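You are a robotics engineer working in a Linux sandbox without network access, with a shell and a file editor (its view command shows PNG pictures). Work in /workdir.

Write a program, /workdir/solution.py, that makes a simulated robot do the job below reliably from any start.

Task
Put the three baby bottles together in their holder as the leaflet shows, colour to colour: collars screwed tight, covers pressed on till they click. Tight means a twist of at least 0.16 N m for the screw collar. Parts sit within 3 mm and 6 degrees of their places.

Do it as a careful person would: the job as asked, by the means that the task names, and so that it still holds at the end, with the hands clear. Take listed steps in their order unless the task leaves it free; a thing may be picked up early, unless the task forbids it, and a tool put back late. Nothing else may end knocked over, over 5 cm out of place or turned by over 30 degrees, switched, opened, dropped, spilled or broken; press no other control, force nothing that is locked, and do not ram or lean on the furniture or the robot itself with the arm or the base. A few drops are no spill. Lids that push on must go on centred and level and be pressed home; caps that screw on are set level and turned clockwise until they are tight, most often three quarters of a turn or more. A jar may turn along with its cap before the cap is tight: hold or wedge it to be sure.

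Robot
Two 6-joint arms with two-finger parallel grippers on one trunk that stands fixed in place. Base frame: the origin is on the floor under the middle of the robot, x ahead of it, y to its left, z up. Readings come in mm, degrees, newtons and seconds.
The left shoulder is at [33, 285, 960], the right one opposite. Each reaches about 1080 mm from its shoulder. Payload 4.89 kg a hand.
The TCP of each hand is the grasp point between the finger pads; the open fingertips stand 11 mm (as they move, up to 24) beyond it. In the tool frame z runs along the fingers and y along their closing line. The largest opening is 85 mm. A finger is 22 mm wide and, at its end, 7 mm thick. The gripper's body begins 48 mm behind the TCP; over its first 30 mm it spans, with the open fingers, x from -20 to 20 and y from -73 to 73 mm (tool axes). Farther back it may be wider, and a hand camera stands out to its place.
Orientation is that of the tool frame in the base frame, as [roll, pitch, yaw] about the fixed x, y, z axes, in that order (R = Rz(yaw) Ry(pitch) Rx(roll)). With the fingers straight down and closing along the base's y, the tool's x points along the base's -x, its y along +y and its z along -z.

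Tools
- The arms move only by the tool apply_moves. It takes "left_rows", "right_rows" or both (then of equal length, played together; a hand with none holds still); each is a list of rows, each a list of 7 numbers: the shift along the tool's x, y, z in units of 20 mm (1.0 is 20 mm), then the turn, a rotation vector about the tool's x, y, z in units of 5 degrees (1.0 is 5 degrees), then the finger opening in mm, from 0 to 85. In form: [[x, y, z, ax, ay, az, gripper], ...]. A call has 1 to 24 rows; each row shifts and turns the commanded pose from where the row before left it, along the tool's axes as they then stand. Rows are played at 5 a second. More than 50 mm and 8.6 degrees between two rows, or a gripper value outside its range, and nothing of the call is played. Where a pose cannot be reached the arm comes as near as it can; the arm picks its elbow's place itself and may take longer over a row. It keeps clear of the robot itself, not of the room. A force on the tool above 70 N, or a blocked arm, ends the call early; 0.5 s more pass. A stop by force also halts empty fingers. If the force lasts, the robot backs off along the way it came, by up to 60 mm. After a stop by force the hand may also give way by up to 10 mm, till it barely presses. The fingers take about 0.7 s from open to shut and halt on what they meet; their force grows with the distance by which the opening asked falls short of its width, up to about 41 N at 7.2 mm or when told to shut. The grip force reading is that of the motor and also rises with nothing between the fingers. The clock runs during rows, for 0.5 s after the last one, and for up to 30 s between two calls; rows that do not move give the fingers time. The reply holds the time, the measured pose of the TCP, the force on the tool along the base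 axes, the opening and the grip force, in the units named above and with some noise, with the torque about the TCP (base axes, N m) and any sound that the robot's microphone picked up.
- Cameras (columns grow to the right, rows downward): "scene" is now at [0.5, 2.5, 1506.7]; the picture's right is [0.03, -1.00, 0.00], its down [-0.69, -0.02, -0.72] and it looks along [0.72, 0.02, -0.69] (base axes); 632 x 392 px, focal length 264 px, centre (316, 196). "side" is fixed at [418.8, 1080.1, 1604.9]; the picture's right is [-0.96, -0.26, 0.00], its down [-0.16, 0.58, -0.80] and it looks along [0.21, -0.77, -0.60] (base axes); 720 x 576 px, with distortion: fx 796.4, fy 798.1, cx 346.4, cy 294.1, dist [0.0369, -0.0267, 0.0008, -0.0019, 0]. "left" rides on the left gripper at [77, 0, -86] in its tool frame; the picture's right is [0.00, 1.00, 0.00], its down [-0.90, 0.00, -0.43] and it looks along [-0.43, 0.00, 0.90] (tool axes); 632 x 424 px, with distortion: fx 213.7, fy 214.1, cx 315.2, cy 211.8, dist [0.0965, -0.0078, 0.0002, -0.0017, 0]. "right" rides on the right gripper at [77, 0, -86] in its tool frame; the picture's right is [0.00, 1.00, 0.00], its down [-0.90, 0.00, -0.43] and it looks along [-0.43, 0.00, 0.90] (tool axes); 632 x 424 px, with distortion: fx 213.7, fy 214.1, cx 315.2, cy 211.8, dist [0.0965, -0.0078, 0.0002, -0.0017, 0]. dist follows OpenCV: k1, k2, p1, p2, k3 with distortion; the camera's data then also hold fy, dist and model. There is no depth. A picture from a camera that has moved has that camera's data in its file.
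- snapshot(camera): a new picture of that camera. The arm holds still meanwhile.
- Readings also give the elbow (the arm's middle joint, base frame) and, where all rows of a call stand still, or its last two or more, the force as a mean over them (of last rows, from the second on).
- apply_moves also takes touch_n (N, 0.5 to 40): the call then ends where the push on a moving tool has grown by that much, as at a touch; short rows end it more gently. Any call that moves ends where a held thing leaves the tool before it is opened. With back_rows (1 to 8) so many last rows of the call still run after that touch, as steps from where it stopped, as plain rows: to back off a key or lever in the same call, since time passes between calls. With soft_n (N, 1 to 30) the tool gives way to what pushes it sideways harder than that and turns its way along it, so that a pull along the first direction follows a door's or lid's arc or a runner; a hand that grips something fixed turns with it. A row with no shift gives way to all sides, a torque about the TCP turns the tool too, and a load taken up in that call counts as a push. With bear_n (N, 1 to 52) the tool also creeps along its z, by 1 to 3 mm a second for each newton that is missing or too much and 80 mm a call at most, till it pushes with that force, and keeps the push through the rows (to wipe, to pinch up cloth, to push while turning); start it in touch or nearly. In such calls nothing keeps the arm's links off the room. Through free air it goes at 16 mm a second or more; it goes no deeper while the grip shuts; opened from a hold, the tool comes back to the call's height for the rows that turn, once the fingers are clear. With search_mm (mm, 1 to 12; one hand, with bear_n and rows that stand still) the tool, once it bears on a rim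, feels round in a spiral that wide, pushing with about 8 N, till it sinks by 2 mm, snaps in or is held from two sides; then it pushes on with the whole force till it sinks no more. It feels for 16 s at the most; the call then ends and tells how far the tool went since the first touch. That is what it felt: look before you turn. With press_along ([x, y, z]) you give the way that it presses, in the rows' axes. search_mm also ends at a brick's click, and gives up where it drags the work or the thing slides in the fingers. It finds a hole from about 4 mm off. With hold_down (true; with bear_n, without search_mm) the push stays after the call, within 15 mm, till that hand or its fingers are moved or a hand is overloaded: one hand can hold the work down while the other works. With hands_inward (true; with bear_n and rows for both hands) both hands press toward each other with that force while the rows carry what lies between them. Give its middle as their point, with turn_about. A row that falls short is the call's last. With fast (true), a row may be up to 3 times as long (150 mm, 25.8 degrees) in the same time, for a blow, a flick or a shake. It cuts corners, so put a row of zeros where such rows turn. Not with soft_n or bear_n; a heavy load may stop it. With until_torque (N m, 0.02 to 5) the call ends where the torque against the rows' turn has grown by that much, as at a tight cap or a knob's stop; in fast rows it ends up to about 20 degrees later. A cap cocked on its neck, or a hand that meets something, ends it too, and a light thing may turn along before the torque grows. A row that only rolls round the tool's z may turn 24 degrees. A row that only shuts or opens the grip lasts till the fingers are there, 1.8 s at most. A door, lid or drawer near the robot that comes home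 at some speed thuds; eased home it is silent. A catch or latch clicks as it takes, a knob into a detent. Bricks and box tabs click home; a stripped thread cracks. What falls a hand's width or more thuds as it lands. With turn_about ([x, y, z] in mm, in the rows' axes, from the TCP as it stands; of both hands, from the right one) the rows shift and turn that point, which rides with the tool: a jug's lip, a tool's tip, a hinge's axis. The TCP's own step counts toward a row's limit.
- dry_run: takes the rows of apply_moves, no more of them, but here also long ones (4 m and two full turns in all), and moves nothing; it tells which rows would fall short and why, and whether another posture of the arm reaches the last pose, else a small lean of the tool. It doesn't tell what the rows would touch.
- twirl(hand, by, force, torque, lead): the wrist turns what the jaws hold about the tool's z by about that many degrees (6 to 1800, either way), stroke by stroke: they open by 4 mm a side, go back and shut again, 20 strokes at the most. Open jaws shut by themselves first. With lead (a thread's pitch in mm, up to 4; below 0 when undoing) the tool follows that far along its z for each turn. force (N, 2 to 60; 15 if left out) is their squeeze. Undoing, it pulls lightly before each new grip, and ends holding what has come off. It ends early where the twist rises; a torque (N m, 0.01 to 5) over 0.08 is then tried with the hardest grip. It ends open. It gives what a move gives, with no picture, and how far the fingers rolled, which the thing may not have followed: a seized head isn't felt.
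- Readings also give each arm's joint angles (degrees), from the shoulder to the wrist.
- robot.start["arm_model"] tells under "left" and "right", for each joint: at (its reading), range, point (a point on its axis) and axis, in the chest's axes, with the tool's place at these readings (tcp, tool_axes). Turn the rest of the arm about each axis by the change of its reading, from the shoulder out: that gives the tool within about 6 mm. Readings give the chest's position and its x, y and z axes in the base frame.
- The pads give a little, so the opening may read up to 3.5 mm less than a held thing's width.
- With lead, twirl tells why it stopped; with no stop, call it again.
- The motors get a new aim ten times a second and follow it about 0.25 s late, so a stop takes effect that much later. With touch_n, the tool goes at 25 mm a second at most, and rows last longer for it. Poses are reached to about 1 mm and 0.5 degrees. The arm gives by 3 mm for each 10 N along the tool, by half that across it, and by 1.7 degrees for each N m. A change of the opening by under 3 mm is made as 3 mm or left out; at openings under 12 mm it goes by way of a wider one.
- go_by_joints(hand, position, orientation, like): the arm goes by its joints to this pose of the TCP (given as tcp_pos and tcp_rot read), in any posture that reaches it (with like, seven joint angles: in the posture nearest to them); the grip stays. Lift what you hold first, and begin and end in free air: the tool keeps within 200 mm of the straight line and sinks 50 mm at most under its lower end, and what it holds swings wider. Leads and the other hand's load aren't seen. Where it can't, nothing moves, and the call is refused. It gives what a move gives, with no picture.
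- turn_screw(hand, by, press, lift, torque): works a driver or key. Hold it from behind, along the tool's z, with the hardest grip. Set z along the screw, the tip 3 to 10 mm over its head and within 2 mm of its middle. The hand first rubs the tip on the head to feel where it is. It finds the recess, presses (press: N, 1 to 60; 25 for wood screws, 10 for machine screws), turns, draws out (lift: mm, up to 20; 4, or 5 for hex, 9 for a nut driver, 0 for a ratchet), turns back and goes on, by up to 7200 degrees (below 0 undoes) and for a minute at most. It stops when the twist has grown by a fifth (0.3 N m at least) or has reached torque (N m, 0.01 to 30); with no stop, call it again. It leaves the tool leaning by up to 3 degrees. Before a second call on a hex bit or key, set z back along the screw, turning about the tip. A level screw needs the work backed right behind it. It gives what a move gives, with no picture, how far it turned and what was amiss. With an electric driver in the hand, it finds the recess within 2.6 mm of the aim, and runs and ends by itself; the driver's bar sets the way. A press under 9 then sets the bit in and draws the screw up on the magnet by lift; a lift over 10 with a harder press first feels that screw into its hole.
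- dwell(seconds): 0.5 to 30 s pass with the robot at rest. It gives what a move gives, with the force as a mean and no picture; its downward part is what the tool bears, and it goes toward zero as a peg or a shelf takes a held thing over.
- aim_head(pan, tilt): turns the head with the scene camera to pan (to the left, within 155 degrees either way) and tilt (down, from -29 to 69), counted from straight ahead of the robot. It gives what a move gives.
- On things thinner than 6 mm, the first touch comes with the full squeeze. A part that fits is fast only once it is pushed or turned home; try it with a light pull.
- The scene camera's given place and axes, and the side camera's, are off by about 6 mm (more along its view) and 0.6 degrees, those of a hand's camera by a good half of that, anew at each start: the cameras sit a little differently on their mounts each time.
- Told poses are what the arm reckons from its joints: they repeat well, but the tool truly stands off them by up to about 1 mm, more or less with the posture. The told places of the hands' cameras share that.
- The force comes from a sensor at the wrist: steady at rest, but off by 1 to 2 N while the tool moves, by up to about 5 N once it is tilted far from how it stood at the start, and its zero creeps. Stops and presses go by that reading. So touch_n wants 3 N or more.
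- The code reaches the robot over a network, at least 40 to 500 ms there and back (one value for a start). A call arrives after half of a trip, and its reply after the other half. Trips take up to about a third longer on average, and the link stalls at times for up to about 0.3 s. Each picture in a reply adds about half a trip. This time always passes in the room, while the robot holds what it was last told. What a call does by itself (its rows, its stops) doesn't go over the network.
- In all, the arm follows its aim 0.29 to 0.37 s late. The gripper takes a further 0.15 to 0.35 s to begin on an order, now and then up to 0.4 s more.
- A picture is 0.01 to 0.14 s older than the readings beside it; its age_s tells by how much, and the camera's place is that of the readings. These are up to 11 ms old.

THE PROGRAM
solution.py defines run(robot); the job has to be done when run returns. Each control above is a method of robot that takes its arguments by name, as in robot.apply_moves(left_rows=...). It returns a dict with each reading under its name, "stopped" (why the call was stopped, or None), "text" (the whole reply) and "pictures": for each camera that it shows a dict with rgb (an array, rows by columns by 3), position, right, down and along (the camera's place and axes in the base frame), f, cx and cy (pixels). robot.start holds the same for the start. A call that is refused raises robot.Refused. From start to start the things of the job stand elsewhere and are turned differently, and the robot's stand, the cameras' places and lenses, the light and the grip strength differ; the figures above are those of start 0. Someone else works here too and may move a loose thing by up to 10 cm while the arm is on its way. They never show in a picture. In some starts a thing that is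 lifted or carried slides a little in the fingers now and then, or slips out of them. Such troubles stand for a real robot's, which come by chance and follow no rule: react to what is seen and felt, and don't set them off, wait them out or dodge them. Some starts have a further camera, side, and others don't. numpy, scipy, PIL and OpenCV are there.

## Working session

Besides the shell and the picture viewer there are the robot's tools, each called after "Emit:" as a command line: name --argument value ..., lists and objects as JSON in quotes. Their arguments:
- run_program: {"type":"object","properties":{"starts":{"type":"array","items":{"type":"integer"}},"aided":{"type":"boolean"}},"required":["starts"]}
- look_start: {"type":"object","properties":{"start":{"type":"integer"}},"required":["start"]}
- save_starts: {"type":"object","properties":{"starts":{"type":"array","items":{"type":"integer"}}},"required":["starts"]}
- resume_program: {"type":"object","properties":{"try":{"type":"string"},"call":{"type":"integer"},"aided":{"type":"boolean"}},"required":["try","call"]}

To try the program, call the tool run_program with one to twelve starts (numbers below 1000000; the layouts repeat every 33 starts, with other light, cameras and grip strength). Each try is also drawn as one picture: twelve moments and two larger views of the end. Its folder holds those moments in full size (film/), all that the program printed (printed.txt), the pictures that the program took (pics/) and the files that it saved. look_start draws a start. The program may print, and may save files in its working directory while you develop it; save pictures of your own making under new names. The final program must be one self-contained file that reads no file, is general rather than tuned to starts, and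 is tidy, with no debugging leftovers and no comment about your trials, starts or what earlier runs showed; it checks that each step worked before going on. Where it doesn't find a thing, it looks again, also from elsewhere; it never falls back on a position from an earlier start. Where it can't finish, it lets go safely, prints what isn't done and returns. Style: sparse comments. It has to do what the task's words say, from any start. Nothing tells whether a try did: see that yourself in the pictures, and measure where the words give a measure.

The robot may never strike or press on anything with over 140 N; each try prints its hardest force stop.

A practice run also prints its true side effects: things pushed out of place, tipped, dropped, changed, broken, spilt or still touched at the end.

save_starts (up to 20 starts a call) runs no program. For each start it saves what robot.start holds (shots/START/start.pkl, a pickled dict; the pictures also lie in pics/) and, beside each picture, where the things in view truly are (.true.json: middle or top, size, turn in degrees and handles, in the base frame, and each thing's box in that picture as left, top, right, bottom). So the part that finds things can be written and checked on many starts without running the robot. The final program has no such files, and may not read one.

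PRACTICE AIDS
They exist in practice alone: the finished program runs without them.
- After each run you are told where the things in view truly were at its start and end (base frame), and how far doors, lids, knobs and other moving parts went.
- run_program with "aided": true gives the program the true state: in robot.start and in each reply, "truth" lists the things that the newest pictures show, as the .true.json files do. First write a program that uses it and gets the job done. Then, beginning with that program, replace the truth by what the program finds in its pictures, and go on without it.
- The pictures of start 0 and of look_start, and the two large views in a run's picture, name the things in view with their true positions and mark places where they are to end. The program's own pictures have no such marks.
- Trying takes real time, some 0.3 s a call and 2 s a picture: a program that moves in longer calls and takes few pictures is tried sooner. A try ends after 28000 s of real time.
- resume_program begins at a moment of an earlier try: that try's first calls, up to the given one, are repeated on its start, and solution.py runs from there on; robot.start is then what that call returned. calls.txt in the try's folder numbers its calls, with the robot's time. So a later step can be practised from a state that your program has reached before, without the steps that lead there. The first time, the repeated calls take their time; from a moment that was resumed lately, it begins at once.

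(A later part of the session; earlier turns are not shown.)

```bash
cd /workdir; for s in 100 101 102 103; do echo == $s; grep "FORCED\|nudge\|dragged\|MISHAP\|search\|plan aside\|END" runs/033_start$s/trace.txt | cut -c1-200; done
```

```text
== 100
 355.8 c179 FORCED NOOK DROP teat 823
 379.6 c190 search 1 []
 506.8 c243 search hunt [] [<beige teat [749.5 151.6 771.9] t0 s0.68>]
 506.8 c243 plan aside <beige teat [749.5 151.6 771.9] t0 s0.68> left 45 39.34 5.03 <beige teat [744.  450.  768.8] t0 s0.00>
 576.5 c271 search 1 [<beige teat [742.7 449.2 767.2] t1 s1.07>]
 599.4 c284 FORCED NOOK DROP teat 823
 622.2 c295 search 1 [<beige teat [679.8 137.5 761.8] t6 s0.70>]
 622.2 c295 plan aside <beige teat [679.8 137.5 761.8] t6 s0.70> left -15 16.03 0.76 <beige teat [732.  360.  768.8] t0 s0.00>
 682.0 c329 search 1 [<beige teat [732.1 359.2 767.2] t1 s1.04>]
 705.4 c342 FORCED NOOK DROP teat 823
 729.3 c353 search 1 [<beige teat [699.3  46.4 760.1] t7 s0.71>]
 729.3 c353 plan aside <beige teat [699.3  46.4 760.1] t7 s0.71> left -30 10.07 1.88 <beige teat [732.  360.  768.8] t0 s0.00>
 759.2 c365 search 1 [<beige teat [700.5  46.8 762.3] t2 s0.70>]
 759.2 c365 MISHAP a teat has been moved
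 759.2 c365 plan aside <beige teat [700.5  46.8 762.3] t2 s0.70> right -15 15.84 1.09 <beige teat [608.   10.  760.8] t0 s0.00>
 822.0 c398 search 1 [<beige teat [570.3 -24.9 752.8] t114 s0.97>]
 822.0 c398 plan aside <beige teat [570.3 -24.9 752.8] t114 s0.97> right 90 2.13 6.51 <beige teat [ 596.  -174.   775.9] t32 s0.00>
 877.6 c426 search 1 [<beige teat [ 609.1 -173.5  767.6] t0 s1.10>]
 902.7 c441 FORCED NOOK DROP teat 823
 925.3 c452 search 1 [<beige teat [700.3  52.7 771.8] t0 s0.68>]
 985.8 c479 search hunt [] [<beige teat [700.3  52.6 771.8] t0 s0.69>]
 985.8 c479 plan aside <beige teat [700.3  52.6 771.8] t0 s0.69> right 15 21.49 0.97 <beige teat [ 686.  -166.   768.8] t0 s0.00>
1038.6 c506 search 1 [<beige teat [ 687.3 -165.6  767.2] t0 s1.03>]
1101.1 c541 FORCED NOOK DROP teat 811
1121.0 c551 search 1 [<beige teat [677.8 140.9 772.1] t1 s0.78>]
1208.5 c592 FORCED NOOK DROP teat 823
1306.5 c642 search 1 []
1437.1 c693 search hunt [] [<beige teat [768.8  76.9 772.3] t0 s0.69>]
1437.1 c693 nudge <beige teat [768.8  76.9 772.3] t0 s0.69> left 12 -46.06 [42.5 73.6  0. ] 20.00 806.45
1461.4 c696 dragged 0 [ 0.38 -0.2  -0.35] None [-0.4  1.8 -0.2]
1462.8 c697 dragged 1 9.10 [-0.5  1.6 -0.2]
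1468.6 c699 dragged [42.8 74.  13.9] None [-0.3  1.8  0.1] 8.30
1472.5 c700 dragged 3 [ 42.9  73.9 -11.2] stop16 touch [-0.4  1.7  1.1] 8.30
1567.2 c753 search 1 [<beige teat [811.2 151.6 759.9] t1 s0.72>]
1652.7 c800 FORCED NOOK DROP collar 823
1671.4 c811 search 1 [<pink collar [759.3 161.3 762.1] t1 s0.40>]
1720.7 c836 search hunt [] [<pink collar [759.3 161.1 762. ] t1 s0.41>]
1756.4 c851 FORCED NOOK DROP collar 823
1773.0 c861 search 1 [<yellow collar [640.9  50.9 750.9] t180 s0.69>]
1773.0 c861 plan aside <yellow collar [640.9  50.9 750.9] t180 s0.69> right 45 5.68 6.06 <yellow collar [732.  360.  773.8] t88 s0.00>
1847.6 c889 search 1 [<yellow collar [729.8 363.2 773. ] t90 s0.73>]
1971.0 c946 FORCED NOOK DROP collar 835
1991.0 c957 search 1 [<green collar [774.5  74.4 761.9] t1 s0.42>]
2046.7 c984 search hunt [] [<green collar [774.5  74.4 761.9] t1 s0.42>]
2046.7 c984 nudge <pink collar [759.3 161.1 762. ] t1 s0.41> left 46 -72.60 [65.1 54.6  0. ] 20.00 787.37
2071.6 c988 dragged 0 [ 0.83 -0.12  0.23] None [-1.   1.4  0.7]
2073.5 c989 dragged 1 44.50 [0.1 0.9 2.9]
2079.3 c991 dragged [64.9 54.9 14. ] None [-0.4  1.   0.3] 44.50
2083.2 c992 dragged 3 [ 65.   54.9 -11.2] stop16 touch [-0.5  1.6  1.6] 44.50
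2104.7 c1004 search 1 [<pink collar [826.5 217.6 750. ] t1 s0.73>]
2189.6 c1047 nudge <green collar [774.5  74.4 761.9] t1 s0.42> left 46 -44.54 [42.5 73.6  0. ] 20.00 784.21
2201.7 c1050 dragged 0 [-0.16  0.03 -0.11] None [-0.7  1.1  0.1]
2203.8 c1051 dragged 1 43.90 [-0.3  0.8  0.3]
2209.7 c1053 dragged [42.1 73.7 14.8] None [-0.4  0.9 -0.1] 43.90
2213.9 c1054 dragged 3 [ 42.8  73.8 -11.9] stop16 touch [-0.4  0.8  1. ] 43.90
2235.7 c1066 search 1 [<green collar [817.6 149.1 750.2] t0 s0.69>]
2339.1 c1122 FORCED NOOK DROP cover 823
2355.7 c1132 search 1 [<green cover [630.6 -18.6 765.3] t105 s0.73>]
2438.4 c1177 FORCED NOOK DROP cover 823
2455.3 c1187 search 1 []
2565.6 c1238 search hunt [[cover pink]] [<yellow cover [626.6 496.1 771. ] t0 s0.83>]
2598.4 c1253 FORCED NOOK DROP cover 823
2622.3 c1265 search 1 [<yellow cover [824.6 -69.1 766.3] t107 s0.75>]
2622.3 c1265 plan aside <yellow cover [824.6 -69.1 766.3] t107 s0.75> left -75 35.87 5.35 <yellow cover [658.  402.  780.3] t25 s0.00>
2680.7 c1294 search 1 [<yellow cover [675.  386.1 770.8] t1 s0.79>]
2704.2 c1307 search 1 [<yellow cover [756.8 388.8 771.4] t1 s0.81>]
2704.2 c1307 MISHAP a cover has been moved
2848.8 c1383 search hunt [[cover pink]] []
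2958.8 c1434 search hunt [[cover pink]] []
3068.6 c1485 search hunt [[cover pink]] []
3081.6 c1486 END real 2016.56 cpu 396.76
== 101
 431.2 c184 FORCED NOOK DROP teat 823
 460.8 c195 search 1 [<beige teat [776.1  20.8 772.4] t1 s0.63>]
 533.6 c221 search hunt [] [<beige teat [776.1  20.8 772.4] t1 s0.63>]
 533.6 c221 plan aside <beige teat [776.1  20.8 772.4] t1 s0.63> right -60 22.98 9.04 <beige teat [698.  388.  768.8] t0 s0.00>
 573.5 c233 MISHAP the teat slipped out of the fingers
 594.2 c241 search 1 [<beige teat [587.3 279.4 752.3] t113 s1.05>]
 594.2 c241 plan aside <beige teat [587.3 279.4 752.3] t113 s1.05> left 90 2.46 7.60 <beige teat [684.  420.  775.9] t32 s0.00>
 667.7 c271 search 1 [<beige teat [691.8 412.1 768.7] t1 s1.09>]
 700.1 c286 FORCED NOOK DROP teat 811
 726.7 c297 search 1 [<beige teat [869.5  22.3 753.5] t114 s0.99>]
 770.2 c313 FORCED NOOK DROP teat 823
 793.2 c323 search 1 [<beige teat [767.8  20.4 771.6] t1 s0.62>]
 865.9 c350 search hunt [] [<beige teat [767.8  20.5 771.9] t1 s0.62>]
 921.7 c369 search 1 [<beige teat [ 706.4 -438.7  759.3] t1 s1.03>]
 921.7 c369 MISHAP the fingers missed the teat
 967.5 c391 nudge <beige teat [767.8  20.5 771.9] t1 s0.62> right 12 -71.19 [ 42.5 -73.6   0. ] 20.00 806.00
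 983.9 c394 dragged 0 [-0.2   0.14 -0.7 ] None [-1.9 -0.1  0.7]
 986.3 c395 dragged 1 8.40 [-2.2 -0.1  0.6]
 992.9 c397 dragged [ 42.7 -73.3  13.4] None [-2.2  0.  -0.2] 8.40
 997.3 c398 dragged 3 [ 43.1 -73.2 -12.7] stop16 touch [-1.7 -0.2  1.1] 8.40
1060.8 c423 FORCED NOOK DROP teat 823
1085.2 c434 search 1 [<beige teat [810.7 -51.9 761.3] t1 s1.06>]
1128.0 c454 nudge <beige teat [869.5  22.3 753.5] t114 s0.99> right 38 -81.37 [-42.5 -73.6   0. ] 20.00 775.63
1152.5 c459 dragged 0 [ 0.06 -0.48 -0.63] None [-1.  -0.4  0.4]
1154.4 c460 dragged 1 31.60 [-0.8 -0.8  1.1]
1160.9 c462 dragged [-41.9 -73.8  13.9] stop10 the held thing left the tool; the commanded pose is now the measured one [-0.7 -0.8  0.5] 29.20
1163.3 c463 dragged 3 [-41.1 -73.7  10.3] stop7 touch  [-0.4 -0.2  0.3] 29.20
1185.5 c474 search 1 [<beige teat [830.4 -46.  752.2] t109 s0.99>]
1185.5 c474 plan aside <beige teat [830.4 -46.  752.2] t109 s0.99> right -90 22.84 12.18 <beige teat [700.  384.  775.9] t32 s0.00>
1256.7 c503 search 1 [<beige teat [686.8 385.7 767.8] t1 s0.95>]
1300.8 c520 FORCED NOOK DROP teat 811
1357.3 c545 FORCED NOOK DROP teat 823
1384.3 c556 search 1 [<beige teat [819.2 125.3 773.2] t0 s0.65>]
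1455.0 c581 search hunt [] [<beige teat [819.2 125.3 773.4] t0 s0.68>]
1578.5 c623 search 1 [<beige teat [776.2  13.5 772.5] t1 s0.62>]
1645.7 c648 search hunt [] [<beige teat [776.2  13.5 772.5] t1 s0.62>]
1683.7 c656 search 1 [<beige teat [851.   50.  771.6] t0 s0.71>]
1683.7 c656 plan aside <beige teat [776.2  13.5 772.5] t1 s0.62> right 30 9.63 2.37 <beige teat [744.  176.  760.8] t0 s0.00>
1756.3 c686 search 1 [<beige teat [742.9 175.3 759.8] t1 s0.90>]
1810.4 c710 plan aside <beige teat [851.   50.  771.6] t0 s0.71> right -30 18.48 2.76 <beige teat [744.  176.  760.8] t0 s0.00>
1886.2 c742 search 1 [<beige teat [735.  170.1 760.1] t1 s0.97>]
1989.1 c788 FORCED NOOK DROP collar 823
2015.4 c800 search 1 [<pink collar [772.8  -6.2 758.7] t20 s0.56>]
2182.2 c867 FORCED NOOK DROP collar 835
2208.3 c878 search 1 [<yellow collar [845.7  46.7 763.6] t1 s0.43>]
2270.6 c903 search hunt [] [<yellow collar [845.7  46.7 763.6] t1 s0.43>]
2309.2 c918 FORCED NOOK DROP collar 823
2333.6 c929 search 1 [<green collar [772.9  14.5 761.7] t1 s0.51>]
2333.6 c929 nudge <yellow collar [845.7  46.7 763.6] t1 s0.43> right 50 -55.26 [ 42.5 -73.6   0. ] 20.00 779.65
2351.8 c932 dragged 0 [-0.08 -0.27 -1.05] None [-0.8 -0.3  1.2]
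2354.1 c933 dragged 1 48.90 [-1.5 -0.3  0.8]
2360.8 c935 dragged [ 42.7 -74.2  12.9] None [-1.9 -0.8  0.7] 48.90
2365.2 c936 dragged 3 [ 42.9 -74.5 -12.4] stop17 touch [-1.7 -0.4  1.4] 48.90
2393.6 c948 search 1 [<yellow collar [888.3 -28.3 749.9] t0 s0.62>]
2503.6 c992 nudge <green collar [772.9  14.5 761.7] t1 s0.51> right 50 -87.92 [ 42.5 -73.6   0. ] 20.00 772.10
2525.1 c996 dragged 0 [-0.21  0.18 -0.1 ] None [-2.  -0.7  1.2]
2527.6 c997 dragged 1 49.10 [-1.8 -0.1  1. ]
2534.3 c999 dragged [ 42.4 -74.2  13.5] None [-1.7 -0.3  0.6] 49.10
2537.1 c1000 dragged 3 [ 42.  -74.2  -0.8] stop9 touch  [-1.4 -0.3  1.5] 49.10
2559.9 c1011 search 1 [<green collar [814.6 -59.  749.5] t1 s0.78>]
2736.1 c1089 FORCED NOOK DROP cover 823
2763.3 c1101 search 1 [<yellow cover [817.3 -58.3 763.2] t178 s0.63>]
2763.3 c1101 plan aside <yellow cover [817.3 -58.3 763.2] t178 s0.63> right -45 4.11 5.99 <yellow cover [ 690.  -164.   773.8] t91 s0.00>
2845.9 c1130 search 1 [<yellow cover [ 694.8 -166.1  773.8] t103 s0.84>]
2948.2 c1174 FORCED NOOK DROP cover 823
3001.5 c1196 search 1 [<green cover [776.2 -58.2 761.4] t178 s0.54>]
3064.6 c1221 search hunt [] [<green cover [776.1 -58.2 761.3] t179 s0.54>]
3064.6 c1221 MISHAP a cover has been moved
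3064.6 c1221 plan aside <green cover [776.1 -58.2 761.3] t179 s0.54> right -45 5.53 5.51 <green cover [ 734.  -256.   773.8] t91 s0.00>
3149.7 c1249 search 1 [<green cover [ 736.5 -261.8  773. ] t104 s0.81>]
3284.9 c1311 FORCED NOOK DROP cover 859
3310.3 c1322 search 1 [<pink cover [808.8 -65.9 762.5] t178 s0.56>]
3310.3 c1322 plan aside <pink cover [808.8 -65.9 762.5] t178 s0.56> right -45 4.08 5.99 <pink cover [ 690.  -164.   773.8] t91 s0.00>
3394.8 c1352 search 1 [<pink cover [ 690.4 -170.2  773.5] t103 s0.82>]
3469.2 c1384 END real 2084.69 cpu 383.64
== 102
 173.6 c75 MISHAP the bottle slipped out of the fingers
 188.3 c83 search 1 [<green bottle [840.3 388.5 768. ] t97 s0.72>]
 188.3 c83 plan aside <green bottle [840.3 388.5 768. ] t97 s0.72> left 75 3.57 11.52 <green bottle [660. 462. 800.] t0 s0.00>
 249.0 c111 search 1 [<green bottle [659.1 461.9 799.6] t0 s0.64>]
 482.4 c222 FORCED NOOK DROP teat 823
 501.6 c232 search 1 []
 640.2 c284 search hunt [] [<beige teat [738.8  86.6 772.8] t1 s0.54>]
 640.2 c284 plan aside <beige teat [738.8  86.6 772.8] t1 s0.54> left 75 46.10 11.61 <beige teat [664.  444.  768.8] t0 s0.00>
 718.8 c312 search 1 [<beige teat [663.  441.5 766.5] t1 s1.08>]
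 752.0 c328 FORCED NOOK DROP teat 823
 771.8 c338 search 1 []
 910.9 c388 search hunt [] [<beige teat [633.9  64.8 771.7] t0 s0.55>]
 910.9 c388 plan aside <beige teat [633.9  64.8 771.7] t0 s0.55> left -60 21.72 8.31 <beige teat [716.  372.  768.8] t0 s0.00>
 995.9 c416 search 1 [<beige teat [714.3 372.8 766.4] t1 s1.10>]
1026.9 c430 FORCED NOOK DROP teat 823
1047.1 c440 search 1 []
1173.1 c490 search hunt [[teat beige]] [<yellow collar [ 575.7 -380.6  749.8] t0 s0.54>]
1232.1 c506 FORCED NOOK DROP teat 823
1249.3 c516 search 1 []
1393.8 c568 search hunt [] [<beige teat [716.4  34.8 773.4] t0 s0.58>]
1393.8 c568 plan aside <beige teat [671.2 128.  761.7] t7 s0.61> left 45 7.63 4.95 <beige teat [716.  372.  768.8] t0 s0.00>
1478.7 c596 search 1 [<beige teat [715.1 372.4 767.1] t1 s1.08>]
1519.5 c618 plan aside <beige teat [716.4  34.8 773.4] t0 s0.58> left 75 50.97 11.78 <beige teat [664.  446.  768.8] t0 s0.00>
1588.1 c648 search 1 [<beige teat [662.2 443.6 766.5] t0 s1.10>]
1616.4 c661 search 1 [<beige teat [627.4 503.5 767. ] t1 s1.05>]
1616.4 c661 MISHAP a teat has been moved
1693.7 c699 FORCED NOOK DROP teat 823
1742.8 c722 FORCED NOOK DROP teat 823
1766.5 c733 search 1 [<beige teat [742.4  99.8 772.8] t0 s0.59>]
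1839.4 c760 search hunt [] [<beige teat [742.4  99.8 772.8] t0 s0.59>]
1954.2 c802 search 1 [<beige teat [731.3  64.1 772.6] t173 s0.57>]
2021.6 c827 search hunt [] [<beige teat [731.3  64.1 772.6] t173 s0.57>]
2063.9 c835 MISHAP the beige teat is out of reach
2147.0 c873 search 1 [<beige teat [732.1  64.3 773.1] t173 s0.55>]
2214.9 c900 search hunt [] [<beige teat [732.1  64.3 773.1] t173 s0.55>]
2247.6 c908 MISHAP the beige teat is out of reach
2331.5 c946 search 1 [<beige teat [734.8  87.9 765.6] t104 s0.52>]
2400.2 c973 search hunt [] [<beige teat [734.7  88.1 765.5] t105 s0.54>]
2400.2 c973 nudge <beige teat [734.7  88.1 765.5] t105 s0.54> left 38 -91.18 [42.5 73.6  0. ] 20.00 777.74
2440.0 c977 dragged 0 [ 0.26 -0.27 -0.04] None [-0.3  1.2  0.6]
2442.4 c978 dragged 1 30.80 [-0.6  1.3  0.7]
2448.6 c980 dragged [42.6 73.7 13.4] None [-0.2  1.1  0.6] 31.30
2452.7 c981 dragged 3 [ 42.5  74.1 -10.7] stop16 touch [-0.9  1.4  1.9] 31.30
2472.1 c992 search 1 [<beige teat [776.1 160.  752.2] t113 s1.00>]
2472.1 c992 plan aside <beige teat [776.1 160.  752.2] t113 s1.00> left -60 4.32 0.49 <beige teat [718.  372.  761.4] t114 s0.00>
2537.7 c1020 search 1 [<beige teat [718.  372.5 759.9] t114 s0.90>]
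2537.7 c1020 plan aside <beige teat [718.  372.5 759.9] t114 s0.90> left 90 4.95 7.32 <beige teat [664.  452.  775.9] t32 s0.00>
2598.6 c1048 search 1 [<beige teat [673.3 462.5 766.7] t1 s1.10>]
2699.1 c1095 FORCED NOOK DROP collar 823
2721.3 c1106 search 1 [<green collar [721.   20.3 762.7] t2 s0.44>]
2780.1 c1133 search hunt [] [<green collar [721.   20.2 762.6] t1 s0.44>]
2819.5 c1149 FORCED NOOK DROP collar 823
2845.1 c1161 search 1 [<pink collar [749.4 104.7 760.7] t25 s0.50>]
2989.8 c1222 FORCED NOOK DROP collar 823
3010.1 c1233 search 1 [<yellow collar [752.6  92.  762.2] t2 s0.41>]
3070.1 c1260 search hunt [] [<yellow collar [752.3  92.1 761.9] t1 s0.41>]
3070.1 c1260 nudge <yellow collar [752.3  92.1 761.9] t1 s0.41> left 50 -88.13 [42.5 73.6  0. ] 20.00 771.29
3097.1 c1264 dragged 0 [0.32 0.08 0.01] None [-0.8  0.4  0.6]
3099.2 c1265 dragged 1 48.30 [-0.7  0.4  0.8]
3105.4 c1267 dragged [42.1 73.5 13. ] None [-0.3  0.4  0.6] 48.30
3109.0 c1268 dragged 3 [42.4 73.3 -7.3] stop14 touch [0.  0.5 2. ] 48.30
3128.2 c1279 search 1 [<yellow collar [794.  165.8 749.5] t1 s0.62>]
3212.3 c1318 nudge <green collar [721.   20.2 762.6] t1 s0.44> right 50 -91.19 [-42.5 -73.6   0. ] 20.00 775.81
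3231.8 c1322 dragged 0 [-0.09  0.1   0.79] None [-1.8 -1.  -0.6]
3234.1 c1323 dragged 1 48.80 [-1.8 -1.2 -0.4]
3240.3 c1325 dragged [-43.6 -73.1  14.2] None [-1.1 -0.3 -0.6] 48.80
3244.6 c1326 dragged 3 [-43.1 -73.3 -11.5] stop16 touch [-1.6 -1.4  0.1] 48.80
3265.3 c1337 search 1 [<green collar [678.2 -52.3 750.5] t1 s0.76>]
3391.3 c1396 FORCED NOOK DROP cover 823
3413.3 c1407 search 1 [<green cover [677.2 -36.9 761.6] t177 s0.42>]
3470.9 c1432 search hunt [] [<green cover [677.2 -36.9 761.6] t177 s0.42>]
3470.9 c1432 plan aside <green cover [677.2 -36.9 761.6] t177 s0.42> right -45 4.28 5.66 <green cover [ 644.  -262.   773.8] t91 s0.00>
3541.7 c1458 search 1 [<green cover [ 643.  -261.2  773.4] t90 s0.79>]
3674.3 c1530 FORCED NOOK DROP cover 823
3696.1 c1541 search 1 [<yellow cover [760.3 165.1 764.9] t90 s0.79>]
3788.4 c1582 FORCED NOOK DROP cover 859
3808.8 c1592 search 1 [<pink cover [673.4  -2.2 762.7] t177 s0.49>]
3867.5 c1617 search hunt [] [<pink cover [674.1  -2.4 762.6] t176 s0.50>]
3867.5 c1617 plan aside <pink cover [674.1  -2.4 762.6] t176 s0.50> left 45 7.51 6.00 <pink cover [660.  368.  773.8] t91 s0.00>
3957.2 c1647 search 1 [<pink cover [666.1 364.7 773.3] t103 s0.83>]
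4056.0 c1696 END real 2640.85 cpu 651.43
== 103
 211.5 c94 plan aside <blue vent [ 636.4 -333.   761.5] t76 s0.72> right -75 0.53 0.57 <blue vent [ 604.  -474.   753.7] t77 s0.00>
 296.7 c123 search 1 [<blue vent [ 603.6 -470.1  753.6] t77 s0.75>]
 476.9 c208 FORCED NOOK DROP teat 823
 499.3 c219 search 1 [<beige teat [752.6  -3.9 772.5] t1 s0.62>]
 561.9 c246 search hunt [] [<beige teat [752.5  -3.8 772.4] t1 s0.65>]
 561.9 c246 plan aside <beige teat [752.5  -3.8 772.4] t1 s0.65> right -60 30.15 8.78 <beige teat [ 676.  -268.   768.8] t0 s0.00>
 596.5 c259 MISHAP the teat lies badly in the fingers
 634.1 c278 search 1 [<beige teat [ 698.8 -476.4  760.7] t1 s0.86>]
 665.1 c293 FORCED NOOK DROP teat 823
 686.3 c303 search 1 [<beige teat [667.6  -8.9 772.3] t0 s0.71>]
 686.3 c303 plan aside <beige teat [667.6  -8.9 772.3] t0 s0.71> right 45 18.14 5.03 <beige teat [ 676.  -268.   768.8] t0 s0.00>
 752.2 c332 search 1 [<beige teat [ 676.1 -269.   767.6] t1 s1.09>]
 823.7 c367 FORCED NOOK DROP teat 811
 869.4 c390 FORCED NOOK DROP teat 823
 890.6 c400 search 1 [<beige teat [684.3 -55.8 752.8] t113 s0.94>]
 890.6 c400 plan aside <beige teat [684.3 -55.8 752.8] t113 s0.94> left 90 4.28 6.88 <beige teat [626.  346.  775.9] t32 s0.00>
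 966.5 c430 search 1 [<beige teat [634.  356.1 766.5] t2 s1.07>]
1041.0 c467 FORCED NOOK DROP teat 823
1089.1 c489 FORCED NOOK DROP teat 823
1110.1 c499 search 1 [<beige teat [675.  116.2 750.7] t109 s0.87>]
1110.1 c499 plan aside <beige teat [675.  116.2 750.7] t109 s0.87> left -75 13.44 11.50 <beige teat [704.  376.  775.9] t32 s0.00>
1173.1 c525 search 1 [<beige teat [711.4 386.6 766.3] t2 s1.04>]
1263.5 c565 search 1 [<beige teat [669.4 115.9 751.3] t114 s0.79>]
1291.2 c574 search 1 []
1430.7 c624 search hunt [] [<beige teat [670.6  26.  764.5] t114 s0.55>]
1430.7 c624 plan aside <beige teat [669.4 115.9 751.3] t114 s0.79> left 90 14.09 6.58 <beige teat [700.  374.  775.9] t32 s0.00>
1515.5 c652 search 1 [<beige teat [708.5 381.5 766.6] t1 s1.04>]
1584.9 c683 MISHAP the beige teat is out of reach
1670.8 c722 search 1 []
1815.0 c772 search hunt [] [<beige teat [670.6  26.4 764.2] t113 s0.56>]
1865.5 c781 MISHAP the beige teat is out of reach
1949.1 c819 search 1 []
2094.3 c869 search hunt [] [<beige teat [670.6  26.1 764.2] t114 s0.58>]
2138.8 c878 MISHAP the beige teat is out of reach
2217.4 c916 search 1 []
2356.5 c966 search hunt [] [<beige teat [670.2  26.2 764.2] t114 s0.60>]
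2406.6 c975 MISHAP the beige teat is out of reach
2486.9 c1013 search 1 []
2623.6 c1063 search hunt [] [<beige teat [670.4  26.2 763.9] t114 s0.58>]
2670.0 c1072 MISHAP the beige teat is out of reach
2706.0 c1088 FORCED NOOK DROP collar 823
2729.8 c1100 search 1 [<green collar [755.2 -23.2 759.8] t24 s0.51>]
2854.1 c1154 FORCED NOOK DROP collar 823
2876.9 c1165 search 1 [<pink collar [671.   70.8 762.7] t1 s0.44>]
2939.0 c1192 search hunt [] [<pink collar [671.   70.8 762.7] t1 s0.44>]
3069.4 c1249 FORCED NOOK DROP cover 823
3091.8 c1260 search 1 [<green cover [ 750.7 -100.6  771.3] t1 s0.47>]
3147.4 c1285 search hunt [] [<green cover [ 750.9 -100.6  771.6] t1 s0.50>]
3249.4 c1343 MISHAP the cover would not go into place
3282.8 c1361 search 1 [<green cover [692.6 280.2 769.7] t176 s0.48>]
3341.1 c1386 search hunt [] [<green cover [692.6 280.2 769.7] t176 s0.48>]
3341.1 c1386 plan aside <green cover [692.6 280.2 769.7] t176 s0.48> left 45 4.16 5.86 <green cover [592.  264.  773.8] t91 s0.00>
3427.1 c1417 search 1 [<green cover [596.3 264.1 773.1] t104 s0.80>]
3516.8 c1459 FORCED NOOK DROP cover 811
3540.8 c1471 search 1 [<pink cover [670.5 -95.7 761.1] t178 s0.53>]
3600.2 c1496 search hunt [] [<pink cover [670.5 -95.7 761.1] t178 s0.53>]
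3600.2 c1496 plan aside <pink cover [670.5 -95.7 761.1] t178 s0.53> right -30 1.71 8.18 <pink cover [ 632.  -298.   773.8] t91 s0.00>
3685.6 c1525 search 1 [<pink cover [ 633.3 -299.   773.6] t90 s0.88>]
3748.4 c1551 END real 2474.24 cpu 624.39
```

```bash
cd /workdir && cat show.py; grep -v " stack \|CHECK" runs/033_start100/trace.txt | cut -c1-190 | awk '$1>2400 && $1<2580'; grep -v " stack \|CHECK" runs/033_start103/trace.txt | cut -c1-190 | awk '$1>1080 && $1<1440'
```

```text
import dev; from dev import *
# show.py run pic[:tag[:zoom]] ...
L,P=run_log(sys.argv[1]); ims=[]
for a in sys.argv[2:]:
    i,*r=a.split(':'); i=int(i); v=run_view(P,i); tag=r[0] if r else ''
    fits=[l for l in L if l[0]=='fit' and l[3]==i and (tag in ('','all') or l[2]==tag)]
    if tag in ('','all','none'):
        T=[Thing(*t) for l in fits if l[2] not in ('stack','hold') for t in l[4]] if tag!='none' else []
        im=draw(v,T,1) if T else np.ascontiguousarray(v.pic['rgb'][:,:,::-1])
        if tag=='all': im[v.clear==0]=im[v.clear==0]//2+np.uint8([0,60,0])
        ims.append(cv2.resize(im,(632,424)))
    else:
        T=[Thing(*t) for t in fits[-1][4]]; pad=float(r[1]) if len(r)>1 else 1.3
        im=crop(v,T[-1],424,tag=='hold',pad,T); ims.append(cv2.copyMakeBorder(im,0,0,104,104,0))
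sheet(ims,min(2,len(ims)))
2408.1 c1159 on cover [ 0.21 -0.18 -0.12] stop10 touch [-0.3  0.3  0.9]
2409.9 c1160    TEXT heard: snap
2409.9 c1160 pressed [ 0.7 -0.9 -1.8] [-3.5  0.9 33.7] True
2412.7 c1162 plan <pink cover [618.9 387.6 771. ] t0 s0.83> left 0 0.37 0.12 
2416.6 c1165    p277 target pink cover s0.63/108 d [ 0.5 -0.9  0. ] a0.0 err [ 0.4 -0.3  0. ] tilt 0/0
2424.0 c1169 at part [ 0.18 -0.08  0.16] None
2426.1 c1170 gripped 47.60 [-0.3  0.7 -0.2]
2438.4 c1177 FORCED NOOK DROP cover 823
2455.3 c1187    p281 placed pink cover s0.31/297 d [ -5.9   1.1 -16.3] a19.5 err [ 15.1 -84.1 -14.3] tilt 19/0
2455.3 c1187    p281 placed pink cover s0.10/336 d [-5. -4.  3.] a31.1 err [-26.6 -57.1 110. ] tilt 31/0
2455.3 c1187 search 1 []
2528.1 c1220    p297 placed pink cover s0.26/339 d [  0.6  -4.6 -15.7] a25.1 err [ 21.7 -89.8 -13.7] tilt 25/0
2565.6 c1238 search hunt [[cover pink]] [<yellow cover [626.6 496.1 771. ] t0 s0.83>]
2565.6 c1238 plan <yellow cover [626.6 496.1 771. ] t0 s0.83> left 0 0.41 0.34 
2575.9 c1241    p306 target yellow cover s0.83/110 d [ 0.5 -0.9 -0. ] a0.0 err [0.2 0.3 0. ] tilt 0/0
1089.1 c489 FORCED NOOK DROP teat 823
1110.1 c499    p110 placed beige teat s0.15/234 d [-2.9  0.9  2.4] a36.0 err [ 40.6   0.2 113.1] tilt 36/112
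1110.1 c499 search 1 [<beige teat [675.  116.2 750.7] t109 s0.87>]
1110.1 c499 plan aside <beige teat [675.  116.2 750.7] t109 s0.87> left -75 13.44 11.50 <beige teat [704.  376.  775.9] t32 s0.00>
1122.0 c502    p111 target beige teat s0.94/88 d [ 0.5 -0.8  0.1] a0.4 err [-0.5 -1.6 -1.2] tilt 110/111
1127.9 c504 at part [ 0.5  -0.43  0.27] None
1130.1 c505 gripped 22.00 [-0.7 -0.6  0.7]
1141.3 c510    p112 hold beige teat s0.75/67 d [-0.4  0.1 -0.4] a0.0 err [-0.   0.4 -1.7] tilt 32/33
1150.4 c514 laid [-0.5  0.4 -2.8] stop15 touch [2.1 0.9 1.7] 22.00
1173.1 c525 search 1 [<beige teat [711.4 386.6 766.3] t2 s1.04>]
1173.1 c525 plan <beige teat [711.4 386.6 766.3] t2 s1.04> left 0 4.11 0.34 
1178.2 c528    p117 target beige teat s0.99/84 d [-0.1  0.1  0.2] a1.0 err [-0.8 -1.4 -1.5] tilt 1/0
1186.8 c532 at part [-0.37 -0.45  0.81] None
1189.2 c533 gripped 22.00 [-1.  -0.8  1. ]
1196.7 c537    p118 hold beige teat s0.82/78 d [-0.2  0.4 -0. ] a0.8 err [-0.7 -0.5 -1.7] tilt 1/1
1196.7 c537    p118 holder blue vent s0.49/148 d [-0.9 -0.7 -0. ] a0.0 err [-0.8 -1.1 -1.1] tilt 0/0
1204.9 c541 lowered [0.2 0.2 9.4] stop12 touch [-1.  -0.4  0.2] 27.60
1207.4 c542 pushed [-0.21  0.34  0.73] None [-0.8  0.   0.3] 27.90
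1211.2 c544 caged [-0.   0.3 -4.8] None [-0.3  0.5 -0.1] 30.00
1214.8 c547    p119 holder blue vent s0.38/120 d [ 0.1  1.1 -0. ] a0.0 err [-0.7 -0.  -1.1] tilt 0/0
1214.8 c547    p119 placed beige teat s1.00/97 d [ 0.4 -2.1  0.6] a1.6 err [-0.1 -1.1  0.4] tilt 2/0
1214.8 c547    p119 holder beige teat s0.58/220 d [-0.1 -1.8 -0.1] a0.0 err [-0.8 -0.8 -0.3] tilt 0/0
1238.9 c556    p123 placed beige teat s1.02/250 d [-0.5 -0.6 -0.7] a0.4 err [-0.9 -0.9 -0.9] tilt 0/0
1238.9 c556    p123 placed beige teat s0.14/281 d [-2.1  0.5 14.6] a22.4 err [-86.7   3.5  14. ] tilt 22/0
1263.5 c565    p127 placed beige teat s0.17/354 d [ 7.7 -7.3 14.6] a27.8 err [-75.9  -4.6  13.7] tilt 28/0
1263.5 c565 search 1 [<beige teat [669.4 115.9 751.3] t114 s0.79>]
1263.5 c565    p127 placed beige teat s0.15/252 d [ 2.  -3.6 19. ] a33.8 err [-41.1  -4.2 129.8] tilt 34/112
1291.2 c574    p131 placed beige teat s0.10/350 d [-7.6  3.9 12.8] a17.3 err [-54.3   4.7 124.4] tilt 17/112
1291.2 c574 search 1 []
1387.5 c607    p147 placed beige teat s0.16/355 d [ 1.5 -1.3 14. ] a36.5 err [-81.4   1.6  12.6] tilt 37/0
1387.5 c607    p147 placed beige teat s0.21/232 d [-3.9  1.1 13. ] a37.2 err [-52.6   3.1 123.6] tilt 37/112
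1430.7 c624 search hunt [] [<beige teat [670.6  26.  764.5] t114 s0.55>]
1430.7 c624 plan aside <beige teat [669.4 115.9 751.3] t114 s0.79> left 90 14.09 6.58 <beige teat [700.  374.  775.9] t32 s0.00>
```

```bash
cd /workdir && cat parts/p4_fit.py; cat parts/p1_shapes.py
```

```text
# ---------------------------------------------------------------- fitting shapes to pictures

# How far something may plausibly shift along and turn about three axes.
FREE = np.array([6.0, 6.0, 6.0, 12.0, 12.0, 12.0])
TUMBLED = np.array([4.0, 4.0, 2.0, 20.0, 20.0, 20.0])
STANDING = np.array([6.0, 6.0, 0.05, 0.05, 0.05, 0.05])
NUDGED = np.array([2.0, 2.0, 0.7, 2.0, 2.0, 3.0])
HELD = np.array([4.0, 1.0, 4.0, 0.3, 8.0, 0.3])
SLIDING = np.array([6.0, 6.0, 0.3, 0.05, 0.05, 3.0])
MOUNTED = np.array([4.0, 4.0, 4.0, 0.5, 0.5, 0.5])
SWAYING = np.array([0.3, 0.3, 0.3, 0.06, 0.06, 0.06])
HEART = dict(ring=9, peg=33, bottle=45, vent=68, teat=14, collar=10, cover=23)


class Thing:
    """A part: foot is the middle of its underside, axis points from there to its top."""

    def __init__(self, kind, colour, foot, axis=UP):
        self.kind, self.colour = kind, colour
        self.foot, self.axis = np.array(foot, float), np.array(axis, float)
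        self.shape = SHAPES[kind]
        self.score = self.seen = 0.0

    @property
    def middle(self):
        return self.foot + self.axis * self.shape.top / 2

    @property
    def heart(self):
        """The middle of the part's bulk."""
        return self.foot + self.axis * HEART[self.kind]

    @property
    def tilt(self):
        return angle_between(self.axis, UP)

    @property
    def lowest(self):
        r, z = self.shape.corner.T
        return self.foot[2] + (z * self.axis[2] - r * np.hypot(*self.axis[:2])).min()

    def copy(self):
        return Thing(self.kind, self.colour, self.foot, self.axis)

    def move(self, change, pivot):
        rotation = turn(change[3:])
        self.foot, self.axis = pivot + change[:3] + rotation @ (self.foot - pivot), rotation @ self.axis

    def skin(self, spacing, lift=0.0):
        return self.foot + self.shape.skin(spacing, lift) @ frame_about(self.axis).T

    def layers(self):
        if self.kind == 'bottle':
            return [(SHAPES['band'], self.colour, 1.0), (self.shape, 'glass', 0.5)]
        return [(self.shape, self.colour, 1.0)]

    def hides(self, points, eye, shape=None):
        frame = frame_about(self.axis)
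        way = unit(points - eye)
        size = self.shape.reach[-1] / 2
        along = way @ (self.middle - eye)
        near = (norm(eye + way * along[:, None] - self.middle, axis=1) < size) & (along < norm(points - eye, axis=1) + size)
        hidden = np.zeros(len(points), bool)
        if near.any():
            start = eye + way[near] * np.minimum(along + size, norm(points - eye, axis=1))[near, None]
            hidden[near] = (shape or self.shape).blocks((start - self.foot) @ frame, -way[near] @ frame)
        return hidden


def expected_edges(view, thing, others=(), held=False):
    """Where the thing's edges should show: for each layer, its material and weight, then arrays over the edge points."""
    frame = frame_about(thing.axis)
    if held and thing.kind == 'teat' and view.width > 14:
        frame = frame_with(thing.axis, view.tool[1][:, 1]) * [1, min((view.width + 0.7) / 28, 1), 1]  # the grip flattens it
    per_pixel = norm(thing.middle - view.eye) / view.focal[0]
    for shape, material, trust in thing.layers():
        points, tangent, outward, outline = shape.edges(np.linalg.solve(frame, view.eye - thing.foot), 3.0 * per_pixel)
        points = thing.foot + points @ frame.T
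        pixel, slopes, c = view.project(points, True)
        keep = view.sees_held(pixel, points) if held else view.sees(pixel)
        for other in others:
            if other is not thing and keep.any():
                keep[keep] = ~other.hides(points[keep], view.eye)
        if keep.sum() < 4:
            continue
        to_camera = (view.axes @ frame).T
        run = unit(np.einsum('nij,nj->ni', slopes[keep], tangent[keep] @ to_camera))
        across = run[:, ::-1] * [1, -1]
        slope = np.einsum('ni,nij->nj', across, slopes[keep])
        side = np.where((slope * (outward[keep] @ to_camera)).sum(1) < 0, -1, 1)[:, None]
        yield material, trust, points[keep], c[keep], pixel[keep], slopes[keep], across * side, slope * side, outline[keep]


def slide(things, views, reach, others=(), tool=None):
    """Shifts the things, over the table or between the tool's pads, to where their outlines best enclose their colours."""
    steps = np.arange(-reach, reach + 1, 2.0)
    shifts = np.stack(np.meshgrid(steps, steps), -1).reshape(-1, 2) @ (np.eye(3)[:2] if tool is None else tool.T[::2])
    worth = np.zeros(len(shifts))
    for view, thing in itertools.product(views, things):
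        for material, trust, _, _, pixel, slopes, across, _, outline in expected_edges(view, thing, others, tool is not None):
            moved = pixel[outline, None] + np.einsum('nij,mj->nmi', slopes[outline], shifts @ view.axes.T)
            for side in (-1, 1):
                looks = view.like([patch_name(material)], (moved + 2 * side * across[outline, None]).reshape(-1, 2))
                worth -= side * trust * looks.reshape(-1, len(shifts)).sum(0)
    for thing in things:
        thing.foot = thing.foot + shifts[np.argmax(worth - 0.01 * norm(shifts, axis=1))]


def sample(image, pixels):
    return cv2.remap(image, pixels, None, cv2.INTER_LINEAR, borderMode=cv2.BORDER_REPLICATE)


def match_edges(view, thing, span, others=(), held=False):
    """Pairs the thing's expected edges with edges in the picture, at most span mm across them."""
    per_pixel = norm(thing.middle - view.eye) / view.focal[0]
    found = []
    for material, trust, points, c, pixel, _, across, slope, outline in expected_edges(view, thing, others, held):
        reach = float(np.clip(span / per_pixel, 1.5, 14))
        offsets = np.arange(-np.ceil(reach) - 2, np.ceil(reach) + 2.1, 0.5)
        lines = np.float32(pixel[:, None] + across[:, None] * offsets[:, None])
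        aside = np.float32(across[:, None, ::-1] * [0.8, -0.8])
        colour = sample(view.raw, lines - aside) + sample(view.raw, lines + aside)
        like = sample(view.map('glaring' if material == 'yellow' else material), lines) / np.float32(255)
        change = norm(colour[:, 2:] - colour[:, :-2], axis=2)
        level = norm(colour, axis=2).mean(1, keepdims=True) + 60
        here, before, after = change[:, 3:-3], change[:, 2:-4], change[:, 4:-2]
        inner, outer, offsets = np.maximum(like[:, :-8], like[:, 1:-7]), like[:, 8:], offsets[4:-4]
        strength = ramp(here / level, 0.008, 0.05) * ((here >= before) & (here > after)) * (0.1 + 0.9 * inner)
        if material in COLOURS + ('blue',):
            strength *= np.where(outline[:, None], 1 - 0.7 * outer, 0.5)
        best = np.argmax(strength * (1 + np.sqrt(here / level) * 3) * np.exp(-0.5 * (offsets / reach) ** 2), 1)
        n = np.arange(len(best))
        a, b, d = before[n, best], here[n, best], after[n, best]
        offset = offsets[best] + np.clip(0.25 * (d - a) / np.maximum(2 * b - a - d, 1e-6), -0.25, 0.25)
        found.append((points, c, slope, offset, strength[n, best] * trust, np.where(outline, 1.0, 0.5) * trust))
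        if DEV is not None: DEV.append((view, thing, None, pixel, across, slope, offset, strength[n, best] * trust))  # DEV
    return [np.concatenate(column) for column in zip(*found)]


DEV = None  # DEV


def motion_rows(match, view, pivot):
    """How the matched edges move in the picture as their thing shifts, and turns about the pivot."""
    slope = match[2] @ view.axes
    return np.hstack([slope, np.radians(np.cross(match[0] - pivot, slope))])


def edge_weights(match, left, scale):
    return match[4] / (1 + (left / scale) ** 2) ** 2


def fit(things, views, spans, slack, others=(), tool=None):
    """Moves the things as one body onto their edges in the views and returns the share of edges found.

    The slack is along the base's axes, or the tool's if they are held.
    """
    axes = np.kron(np.eye(2), np.eye(3) if tool is None else tool)
    stiffness = axes / np.square(slack) @ axes.T
    total, score, seen = np.zeros(6), 0.0, 0.0
    for span in spans:
        pivot = np.mean([thing.heart for thing in things], 0)
        matches = [(view, match_edges(view, thing, span, others, tool is not None)) for view in views for thing in things]
        matches = [(view, match) for view, match in matches if match]
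        if not matches:
            break
        rows = np.vstack([motion_rows(match, view, pivot) for view, match in matches])
        match = [np.concatenate(column) for column in zip(*[match for _, match in matches])]
        change = np.zeros(6)
        for narrow in (1, 2, 4):
            weight = edge_weights(match, match[3] - rows @ change, np.maximum(span * norm(match[2], axis=1) / narrow, 1.0)) / 2
            change = np.linalg.solve(rows.T * weight @ rows + stiffness, rows.T @ (weight * match[3]) - stiffness @ total)
        for thing in things:
            thing.move(change, pivot)
        total += change
        seen = match[5].sum()
        score = edge_weights(match, match[3] - rows @ change, 1.5).sum() / max(seen, 20)
    for thing in things:
        thing.score, thing.seen = score, seen
    return score


def coloured(thing, points, eye):
    """Which of the points lie behind the thing's coloured part."""
    if thing.kind == 'bottle':
        return thing.hides(points, eye, SHAPES['band']) & ~thing.hides(points, eye, SHAPES['shoulder'])
    return thing.hides(points, eye)


def filled(thing, views, others):
    """How well the thing's silhouette matches a patch of its colour in the views, from 0 to 1."""
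    steps = np.linspace(-0.7, 0.7, 29) * thing.shape.reach[-1]
    shared = either = 1e-6
    for view in views:
        sight = frame_about(unit(thing.middle - view.eye))
        screen = thing.middle + np.stack(np.broadcast_arrays(steps[:, None], steps, 0), -1).reshape(-1, 3) @ sight.T
        screen = screen[view.sees(view.project(screen))]
        behind = view.eye + (screen - view.eye) * 1.3
        inside = coloured(thing, behind, view.eye)
        judged = np.ones(len(screen), bool)
        for other in others:
            judged &= ~other.hides(np.where(inside[:, None], screen, behind), view.eye)
        like = view.like([patch_name(thing.colour)], view.project(screen))[0] * judged
        shared += like[inside].sum()
        either += (inside & judged).sum() + like[~inside].sum()
    return shared / either


def fit_held(part, view):
    """Where the part lies between the pads; it may have slid down or swung since it was where it is thought to be."""
    place, axes = view.tool
    sight = frame_about(unit(part.heart - view.eye))
    steps = np.arange(-0.6, 0.6, 0.018)
    screen = view.eye + 400 * np.stack(np.broadcast_arrays(steps[:, None], steps, 1), -1).reshape(-1, 3) @ sight.T
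    pixel = view.project(screen)
    like = view.like([patch_name(part.colour)], pixel)[0]
    worth = (like - 0.5 * view.sees(pixel)) * view.inside(pixel)
    worth /= max(coloured(part, screen, view.eye).sum(), 100)
    down, trials = -way_out(axes), []
    for drop, swing in [(0, 0)] + list(itertools.product((0, 11, 22), (0, -12, 12, -25, 25))):
        trial = part.copy()
        trial.move(np.append(down * drop, axes[:, 1] * swing), place + axes[:, 2] * 14)
        if trials:
            slide([trial], [view], 6, tool=axes)
        fit([trial], [view], (4, 3, 2, 1.5), HELD, tool=axes)
        shift = trial.heart - part.heart
        sideways = shift - down * max(shift @ down, 0)
        unlikely = norm(shift) / 300 + norm(sideways) / 100 + angle_between(trial.axis, part.axis) / 200
        evidence = worth[coloured(trial, screen, view.eye)].sum() + trial.score * np.sqrt(trial.seen) / 10
        trials.append((evidence - unlikely, trial))
    best = max(trials, key=lambda trial: trial[0])[1]
    if norm(best.heart - part.heart) < 4.5 and angle_between(best.axis, part.axis) < 6:  # within the picture's own error
        best.foot, best.axis = (best.foot + part.foot) / 2, unit(best.axis + part.axis)
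    return best


def adjust(things, slacks, views, spans):
    """Fits the things, the cameras' mounts and each view's small sway together."""
    cameras = list({id(view.camera): view.camera for view in views}.values())
    stiffness = np.concatenate(slacks + [MOUNTED] * len(cameras) + [SWAYING] * len(views)) ** -2.0
    total = np.concatenate([np.zeros(6 * len(things))] + [c.mount for c in cameras] + [v.sway for v in views])
    of_thing, of_camera, of_view = np.split(np.arange(len(total)).reshape(-1, 6), [len(things), len(things) + len(cameras)])
    for span in spans:
        blocks = []
        for (k, view), (n, thing) in itertools.product(enumerate(views), enumerate(things)):
            match = view.inside(view.project(thing.middle[None]))[0] and match_edges(view, thing, span)
            if match:
                own = -np.hstack([match[2], np.radians(np.cross(match[1], match[2]))])
                columns = np.concatenate([of_thing[n], of_camera[cameras.index(view.camera)], of_view[k]])
                blocks.append((columns, np.hstack([motion_rows(match, view, thing.heart), own, own]), match))
        change = np.zeros(len(total))
        for narrow in (1, 2, 4):
            information, pull = np.diag(stiffness), -stiffness * total
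            for columns, rows, match in blocks:
                scale = np.maximum(span * norm(match[2], axis=1) / narrow, 1.0)
                weight = edge_weights(match, match[3] - rows @ change[columns], scale) / 2
                information[np.ix_(columns, columns)] += rows.T * weight @ rows
                pull[columns] += rows.T @ (weight * match[3])
            change = np.linalg.solve(information, pull)
        total += change
        for thing, columns in zip(things, of_thing):
            thing.move(change[columns], thing.heart)
        for camera, columns in zip(cameras, of_camera):
            camera.mount = total[columns]
        for view, columns in zip(views, of_view):
            view.sway = total[columns]
            view.aim()


# ---------------------------------------------------------------- shapes

class Shape:
    """A solid of revolution, from its counter-clockwise outline of (radius, height) corners."""
    CELL = 0.25

    def __init__(self, outline):
        self.corner = np.array(outline, float)
        self.step = np.roll(self.corner, -1, 0) - self.corner
        self.normal = unit(self.step[:, ::-1] * [1, -1])
        before = np.roll(self.normal, 1, 0)
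        bend = np.arctan2(before[:, 0] * self.normal[:, 1] - before[:, 1] * self.normal[:, 0],
                          (before * self.normal).sum(1))
        self.convex, self.sharp = bend > 0, abs(bend) > 0.8
        self.bisector = before + self.normal
        self.radius, self.top = self.corner.max(0)
        self.foot = self.corner[:, 1].min()
        self.reach = np.arange(0.9, np.hypot(2 * self.radius, self.top - self.foot), 1.3)
        solid = np.zeros((int(self.top / self.CELL) + 8, int(self.radius / self.CELL) + 8), np.uint8)
        cv2.fillPoly(solid, [np.int32((self.corner / self.CELL + [0, 3]) * 16)], 1, shift=4)
        self.solid = cv2.erode(solid, np.ones((3, 3), np.uint8)) > 0

    @functools.lru_cache(maxsize=None)
    def skin(self, spacing, lift=0.0):
        """Points spread over the outer surface, raised off it by lift."""
        points = []
        for corner, step, normal in zip(self.corner, self.step, self.normal):
            count = int(np.ceil(norm(step) / spacing)) * (normal[0] > -0.1)
            for k in range(count):
                r, z = corner + step * (k + 0.5) / count + normal * lift
                around = np.linspace(0, 2 * np.pi, max(int(2 * np.pi * r / spacing), 1), endpoint=False) + k
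                points += [(max(r, 0) * np.cos(a), max(r, 0) * np.sin(a), z) for a in around]
        return np.array(points)

    def blocks(self, points, ways):
        """Which of the rays, given in the shape's own frame, pass through it."""
        p = points[:, None].astype(np.float32) + ways[:, None].astype(np.float32) * self.reach[:, None].astype(np.float32)
        rows = np.clip(p[..., 2] / self.CELL + 3.5, 0, self.solid.shape[0] - 1).astype(int)
        cols = np.minimum(np.hypot(p[..., 0], p[..., 1]) / self.CELL + 0.5, self.solid.shape[1] - 1).astype(int)
        return self.solid[rows, cols].any(1)

    def edges(self, eye, spacing):
        """The edges seen from eye: points, tangents, outward normals, and whether they are on the outline."""
        r, z = self.corner.T
        nr, nz = self.normal.T
        rho, phi0 = max(np.hypot(eye[0], eye[1]), 1e-6), np.arctan2(eye[1], eye[0])
        count = np.clip(2 * np.pi * r / spacing, 6, 72).astype(int) * (r > 0)
        i = np.repeat(np.arange(len(r)), count)
        phi = (np.arange(len(i)) - np.repeat(np.cumsum(count) - count, count) + 0.5) * 2 * np.pi / count[i]
        dr, dz = rho * np.cos(phi) - r[i], eye[2] - z[i]
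        front, front_before = nr[i] * dr + nz[i] * dz > 0, nr[i - 1] * dr + nz[i - 1] * dz > 0
        keep = ((front != front_before) & self.convex[i]) | (front & front_before & self.sharp[i])
        i, phi, crease = i[keep], phi[keep], (front & front_before)[keep]

        limb = (r - nz * (eye[2] - z) / np.where(abs(nr) > 1e-6, nr, 1e-6)) / rho
        count = np.round(norm(self.step, axis=1) / spacing).astype(int) * ((abs(limb) < 0.98) & (nr > 0) & (r > 0))
        j = np.repeat(np.arange(len(r)), count)
        share = np.tile((np.arange(len(j)) - np.repeat(np.cumsum(count) - count, count) + 0.5) / count[j], 2)
        phi = np.concatenate([phi, np.arccos(limb[j]), -np.arccos(limb[j])]) + phi0
        j = np.tile(j, 2)

        c, s = np.cos(phi), np.sin(phi)

        def swept(rz):
            return np.stack([rz[:, 0] * c, rz[:, 0] * s, rz[:, 1]], 1)

        points = swept(np.vstack([self.corner[i], self.corner[j] + self.step[j] * share[:, None]]))
        outward = swept(np.vstack([self.bisector[i], self.normal[j]]))
        tangent = swept(np.vstack([np.zeros((len(i), 2)), self.step[j]]))
        tangent[:len(i), 0], tangent[:len(i), 1] = -s[:len(i)], c[:len(i)]
        way = unit(eye - points)
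        seen = ~self.blocks(points, way)
        outline = ~np.concatenate([crease, np.zeros(len(j), bool)]) & ~self.blocks(points, -way)
        return points[seen], tangent[seen], outward[seen], outline[seen]


class Band(Shape):
    """The coloured band round a bottle, of which only the near side shows."""

    def edges(self, eye, spacing):
        points, tangent, outward, _ = super().edges(eye, spacing)
        near = (points * (eye - points))[:, :2].sum(1) > -1
        outward[abs(outward[:, 2]) > 0.5, :2] = 0
        return points[near], tangent[near], outward[near], near[near]


class Glass(Shape):
    def edges(self, eye, spacing):
        edges = super().edges(eye, spacing)
        bare = (edges[0][:, 2] < SHAPES['band'].foot) | (edges[0][:, 2] > SHAPES['band'].top)
        return [column[bare] for column in edges]


SHAPES = dict(
    band=Band([(0, 28), (26.2, 28), (26.2, 62), (0, 62)]),
    shoulder=Shape([(0, 62), (26, 62), (26, 76), (0, 76)]),
    bottle=Glass([(0, 0), (24, 0), (25.7, 2), (25.9, 76), (20.3, 84), (20, 102), (17.8, 102), (17.6, 84), (0, 84)]),
    vent=Shape([(0, 0), (2.4, 0), (3.9, 2.3), (3.9, 62), (15, 62), (17.3, 68), (19, 68), (19, 70), (10, 70), (10, 82),
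                (8.2, 84), (0, 84)]),
    teat=Shape([(11, 0), (19, 0), (19, 3), (14, 3), (14, 16), (12.6, 21), (5.6, 28.6), (5.2, 33), (6, 36.5), (4.8, 39.6),
                (0, 39.6), (0, 18), (11, 16)]),
    collar=Shape([(21.3, 0), (24.5, 0), (24.5, 13.5), (22.5, 13.5), (22.5, 18.3), (21.5, 19.5), (14.8, 19.5),
                  (14.8, 16.3), (21.3, 16.3)]),
    cover=Shape([(23, 0), (24.8, 0), (24.8, 22), (22.5, 40), (17, 46), (0, 46), (0, 43), (20, 38), (23, 22)]),
    ring=Shape([(27.4, 0), (29.4, 0), (29.4, 18), (27.8, 18)]),
    peg=Shape([(4.8, 0), (8, 0), (8, 66), (4.8, 66)]))
```

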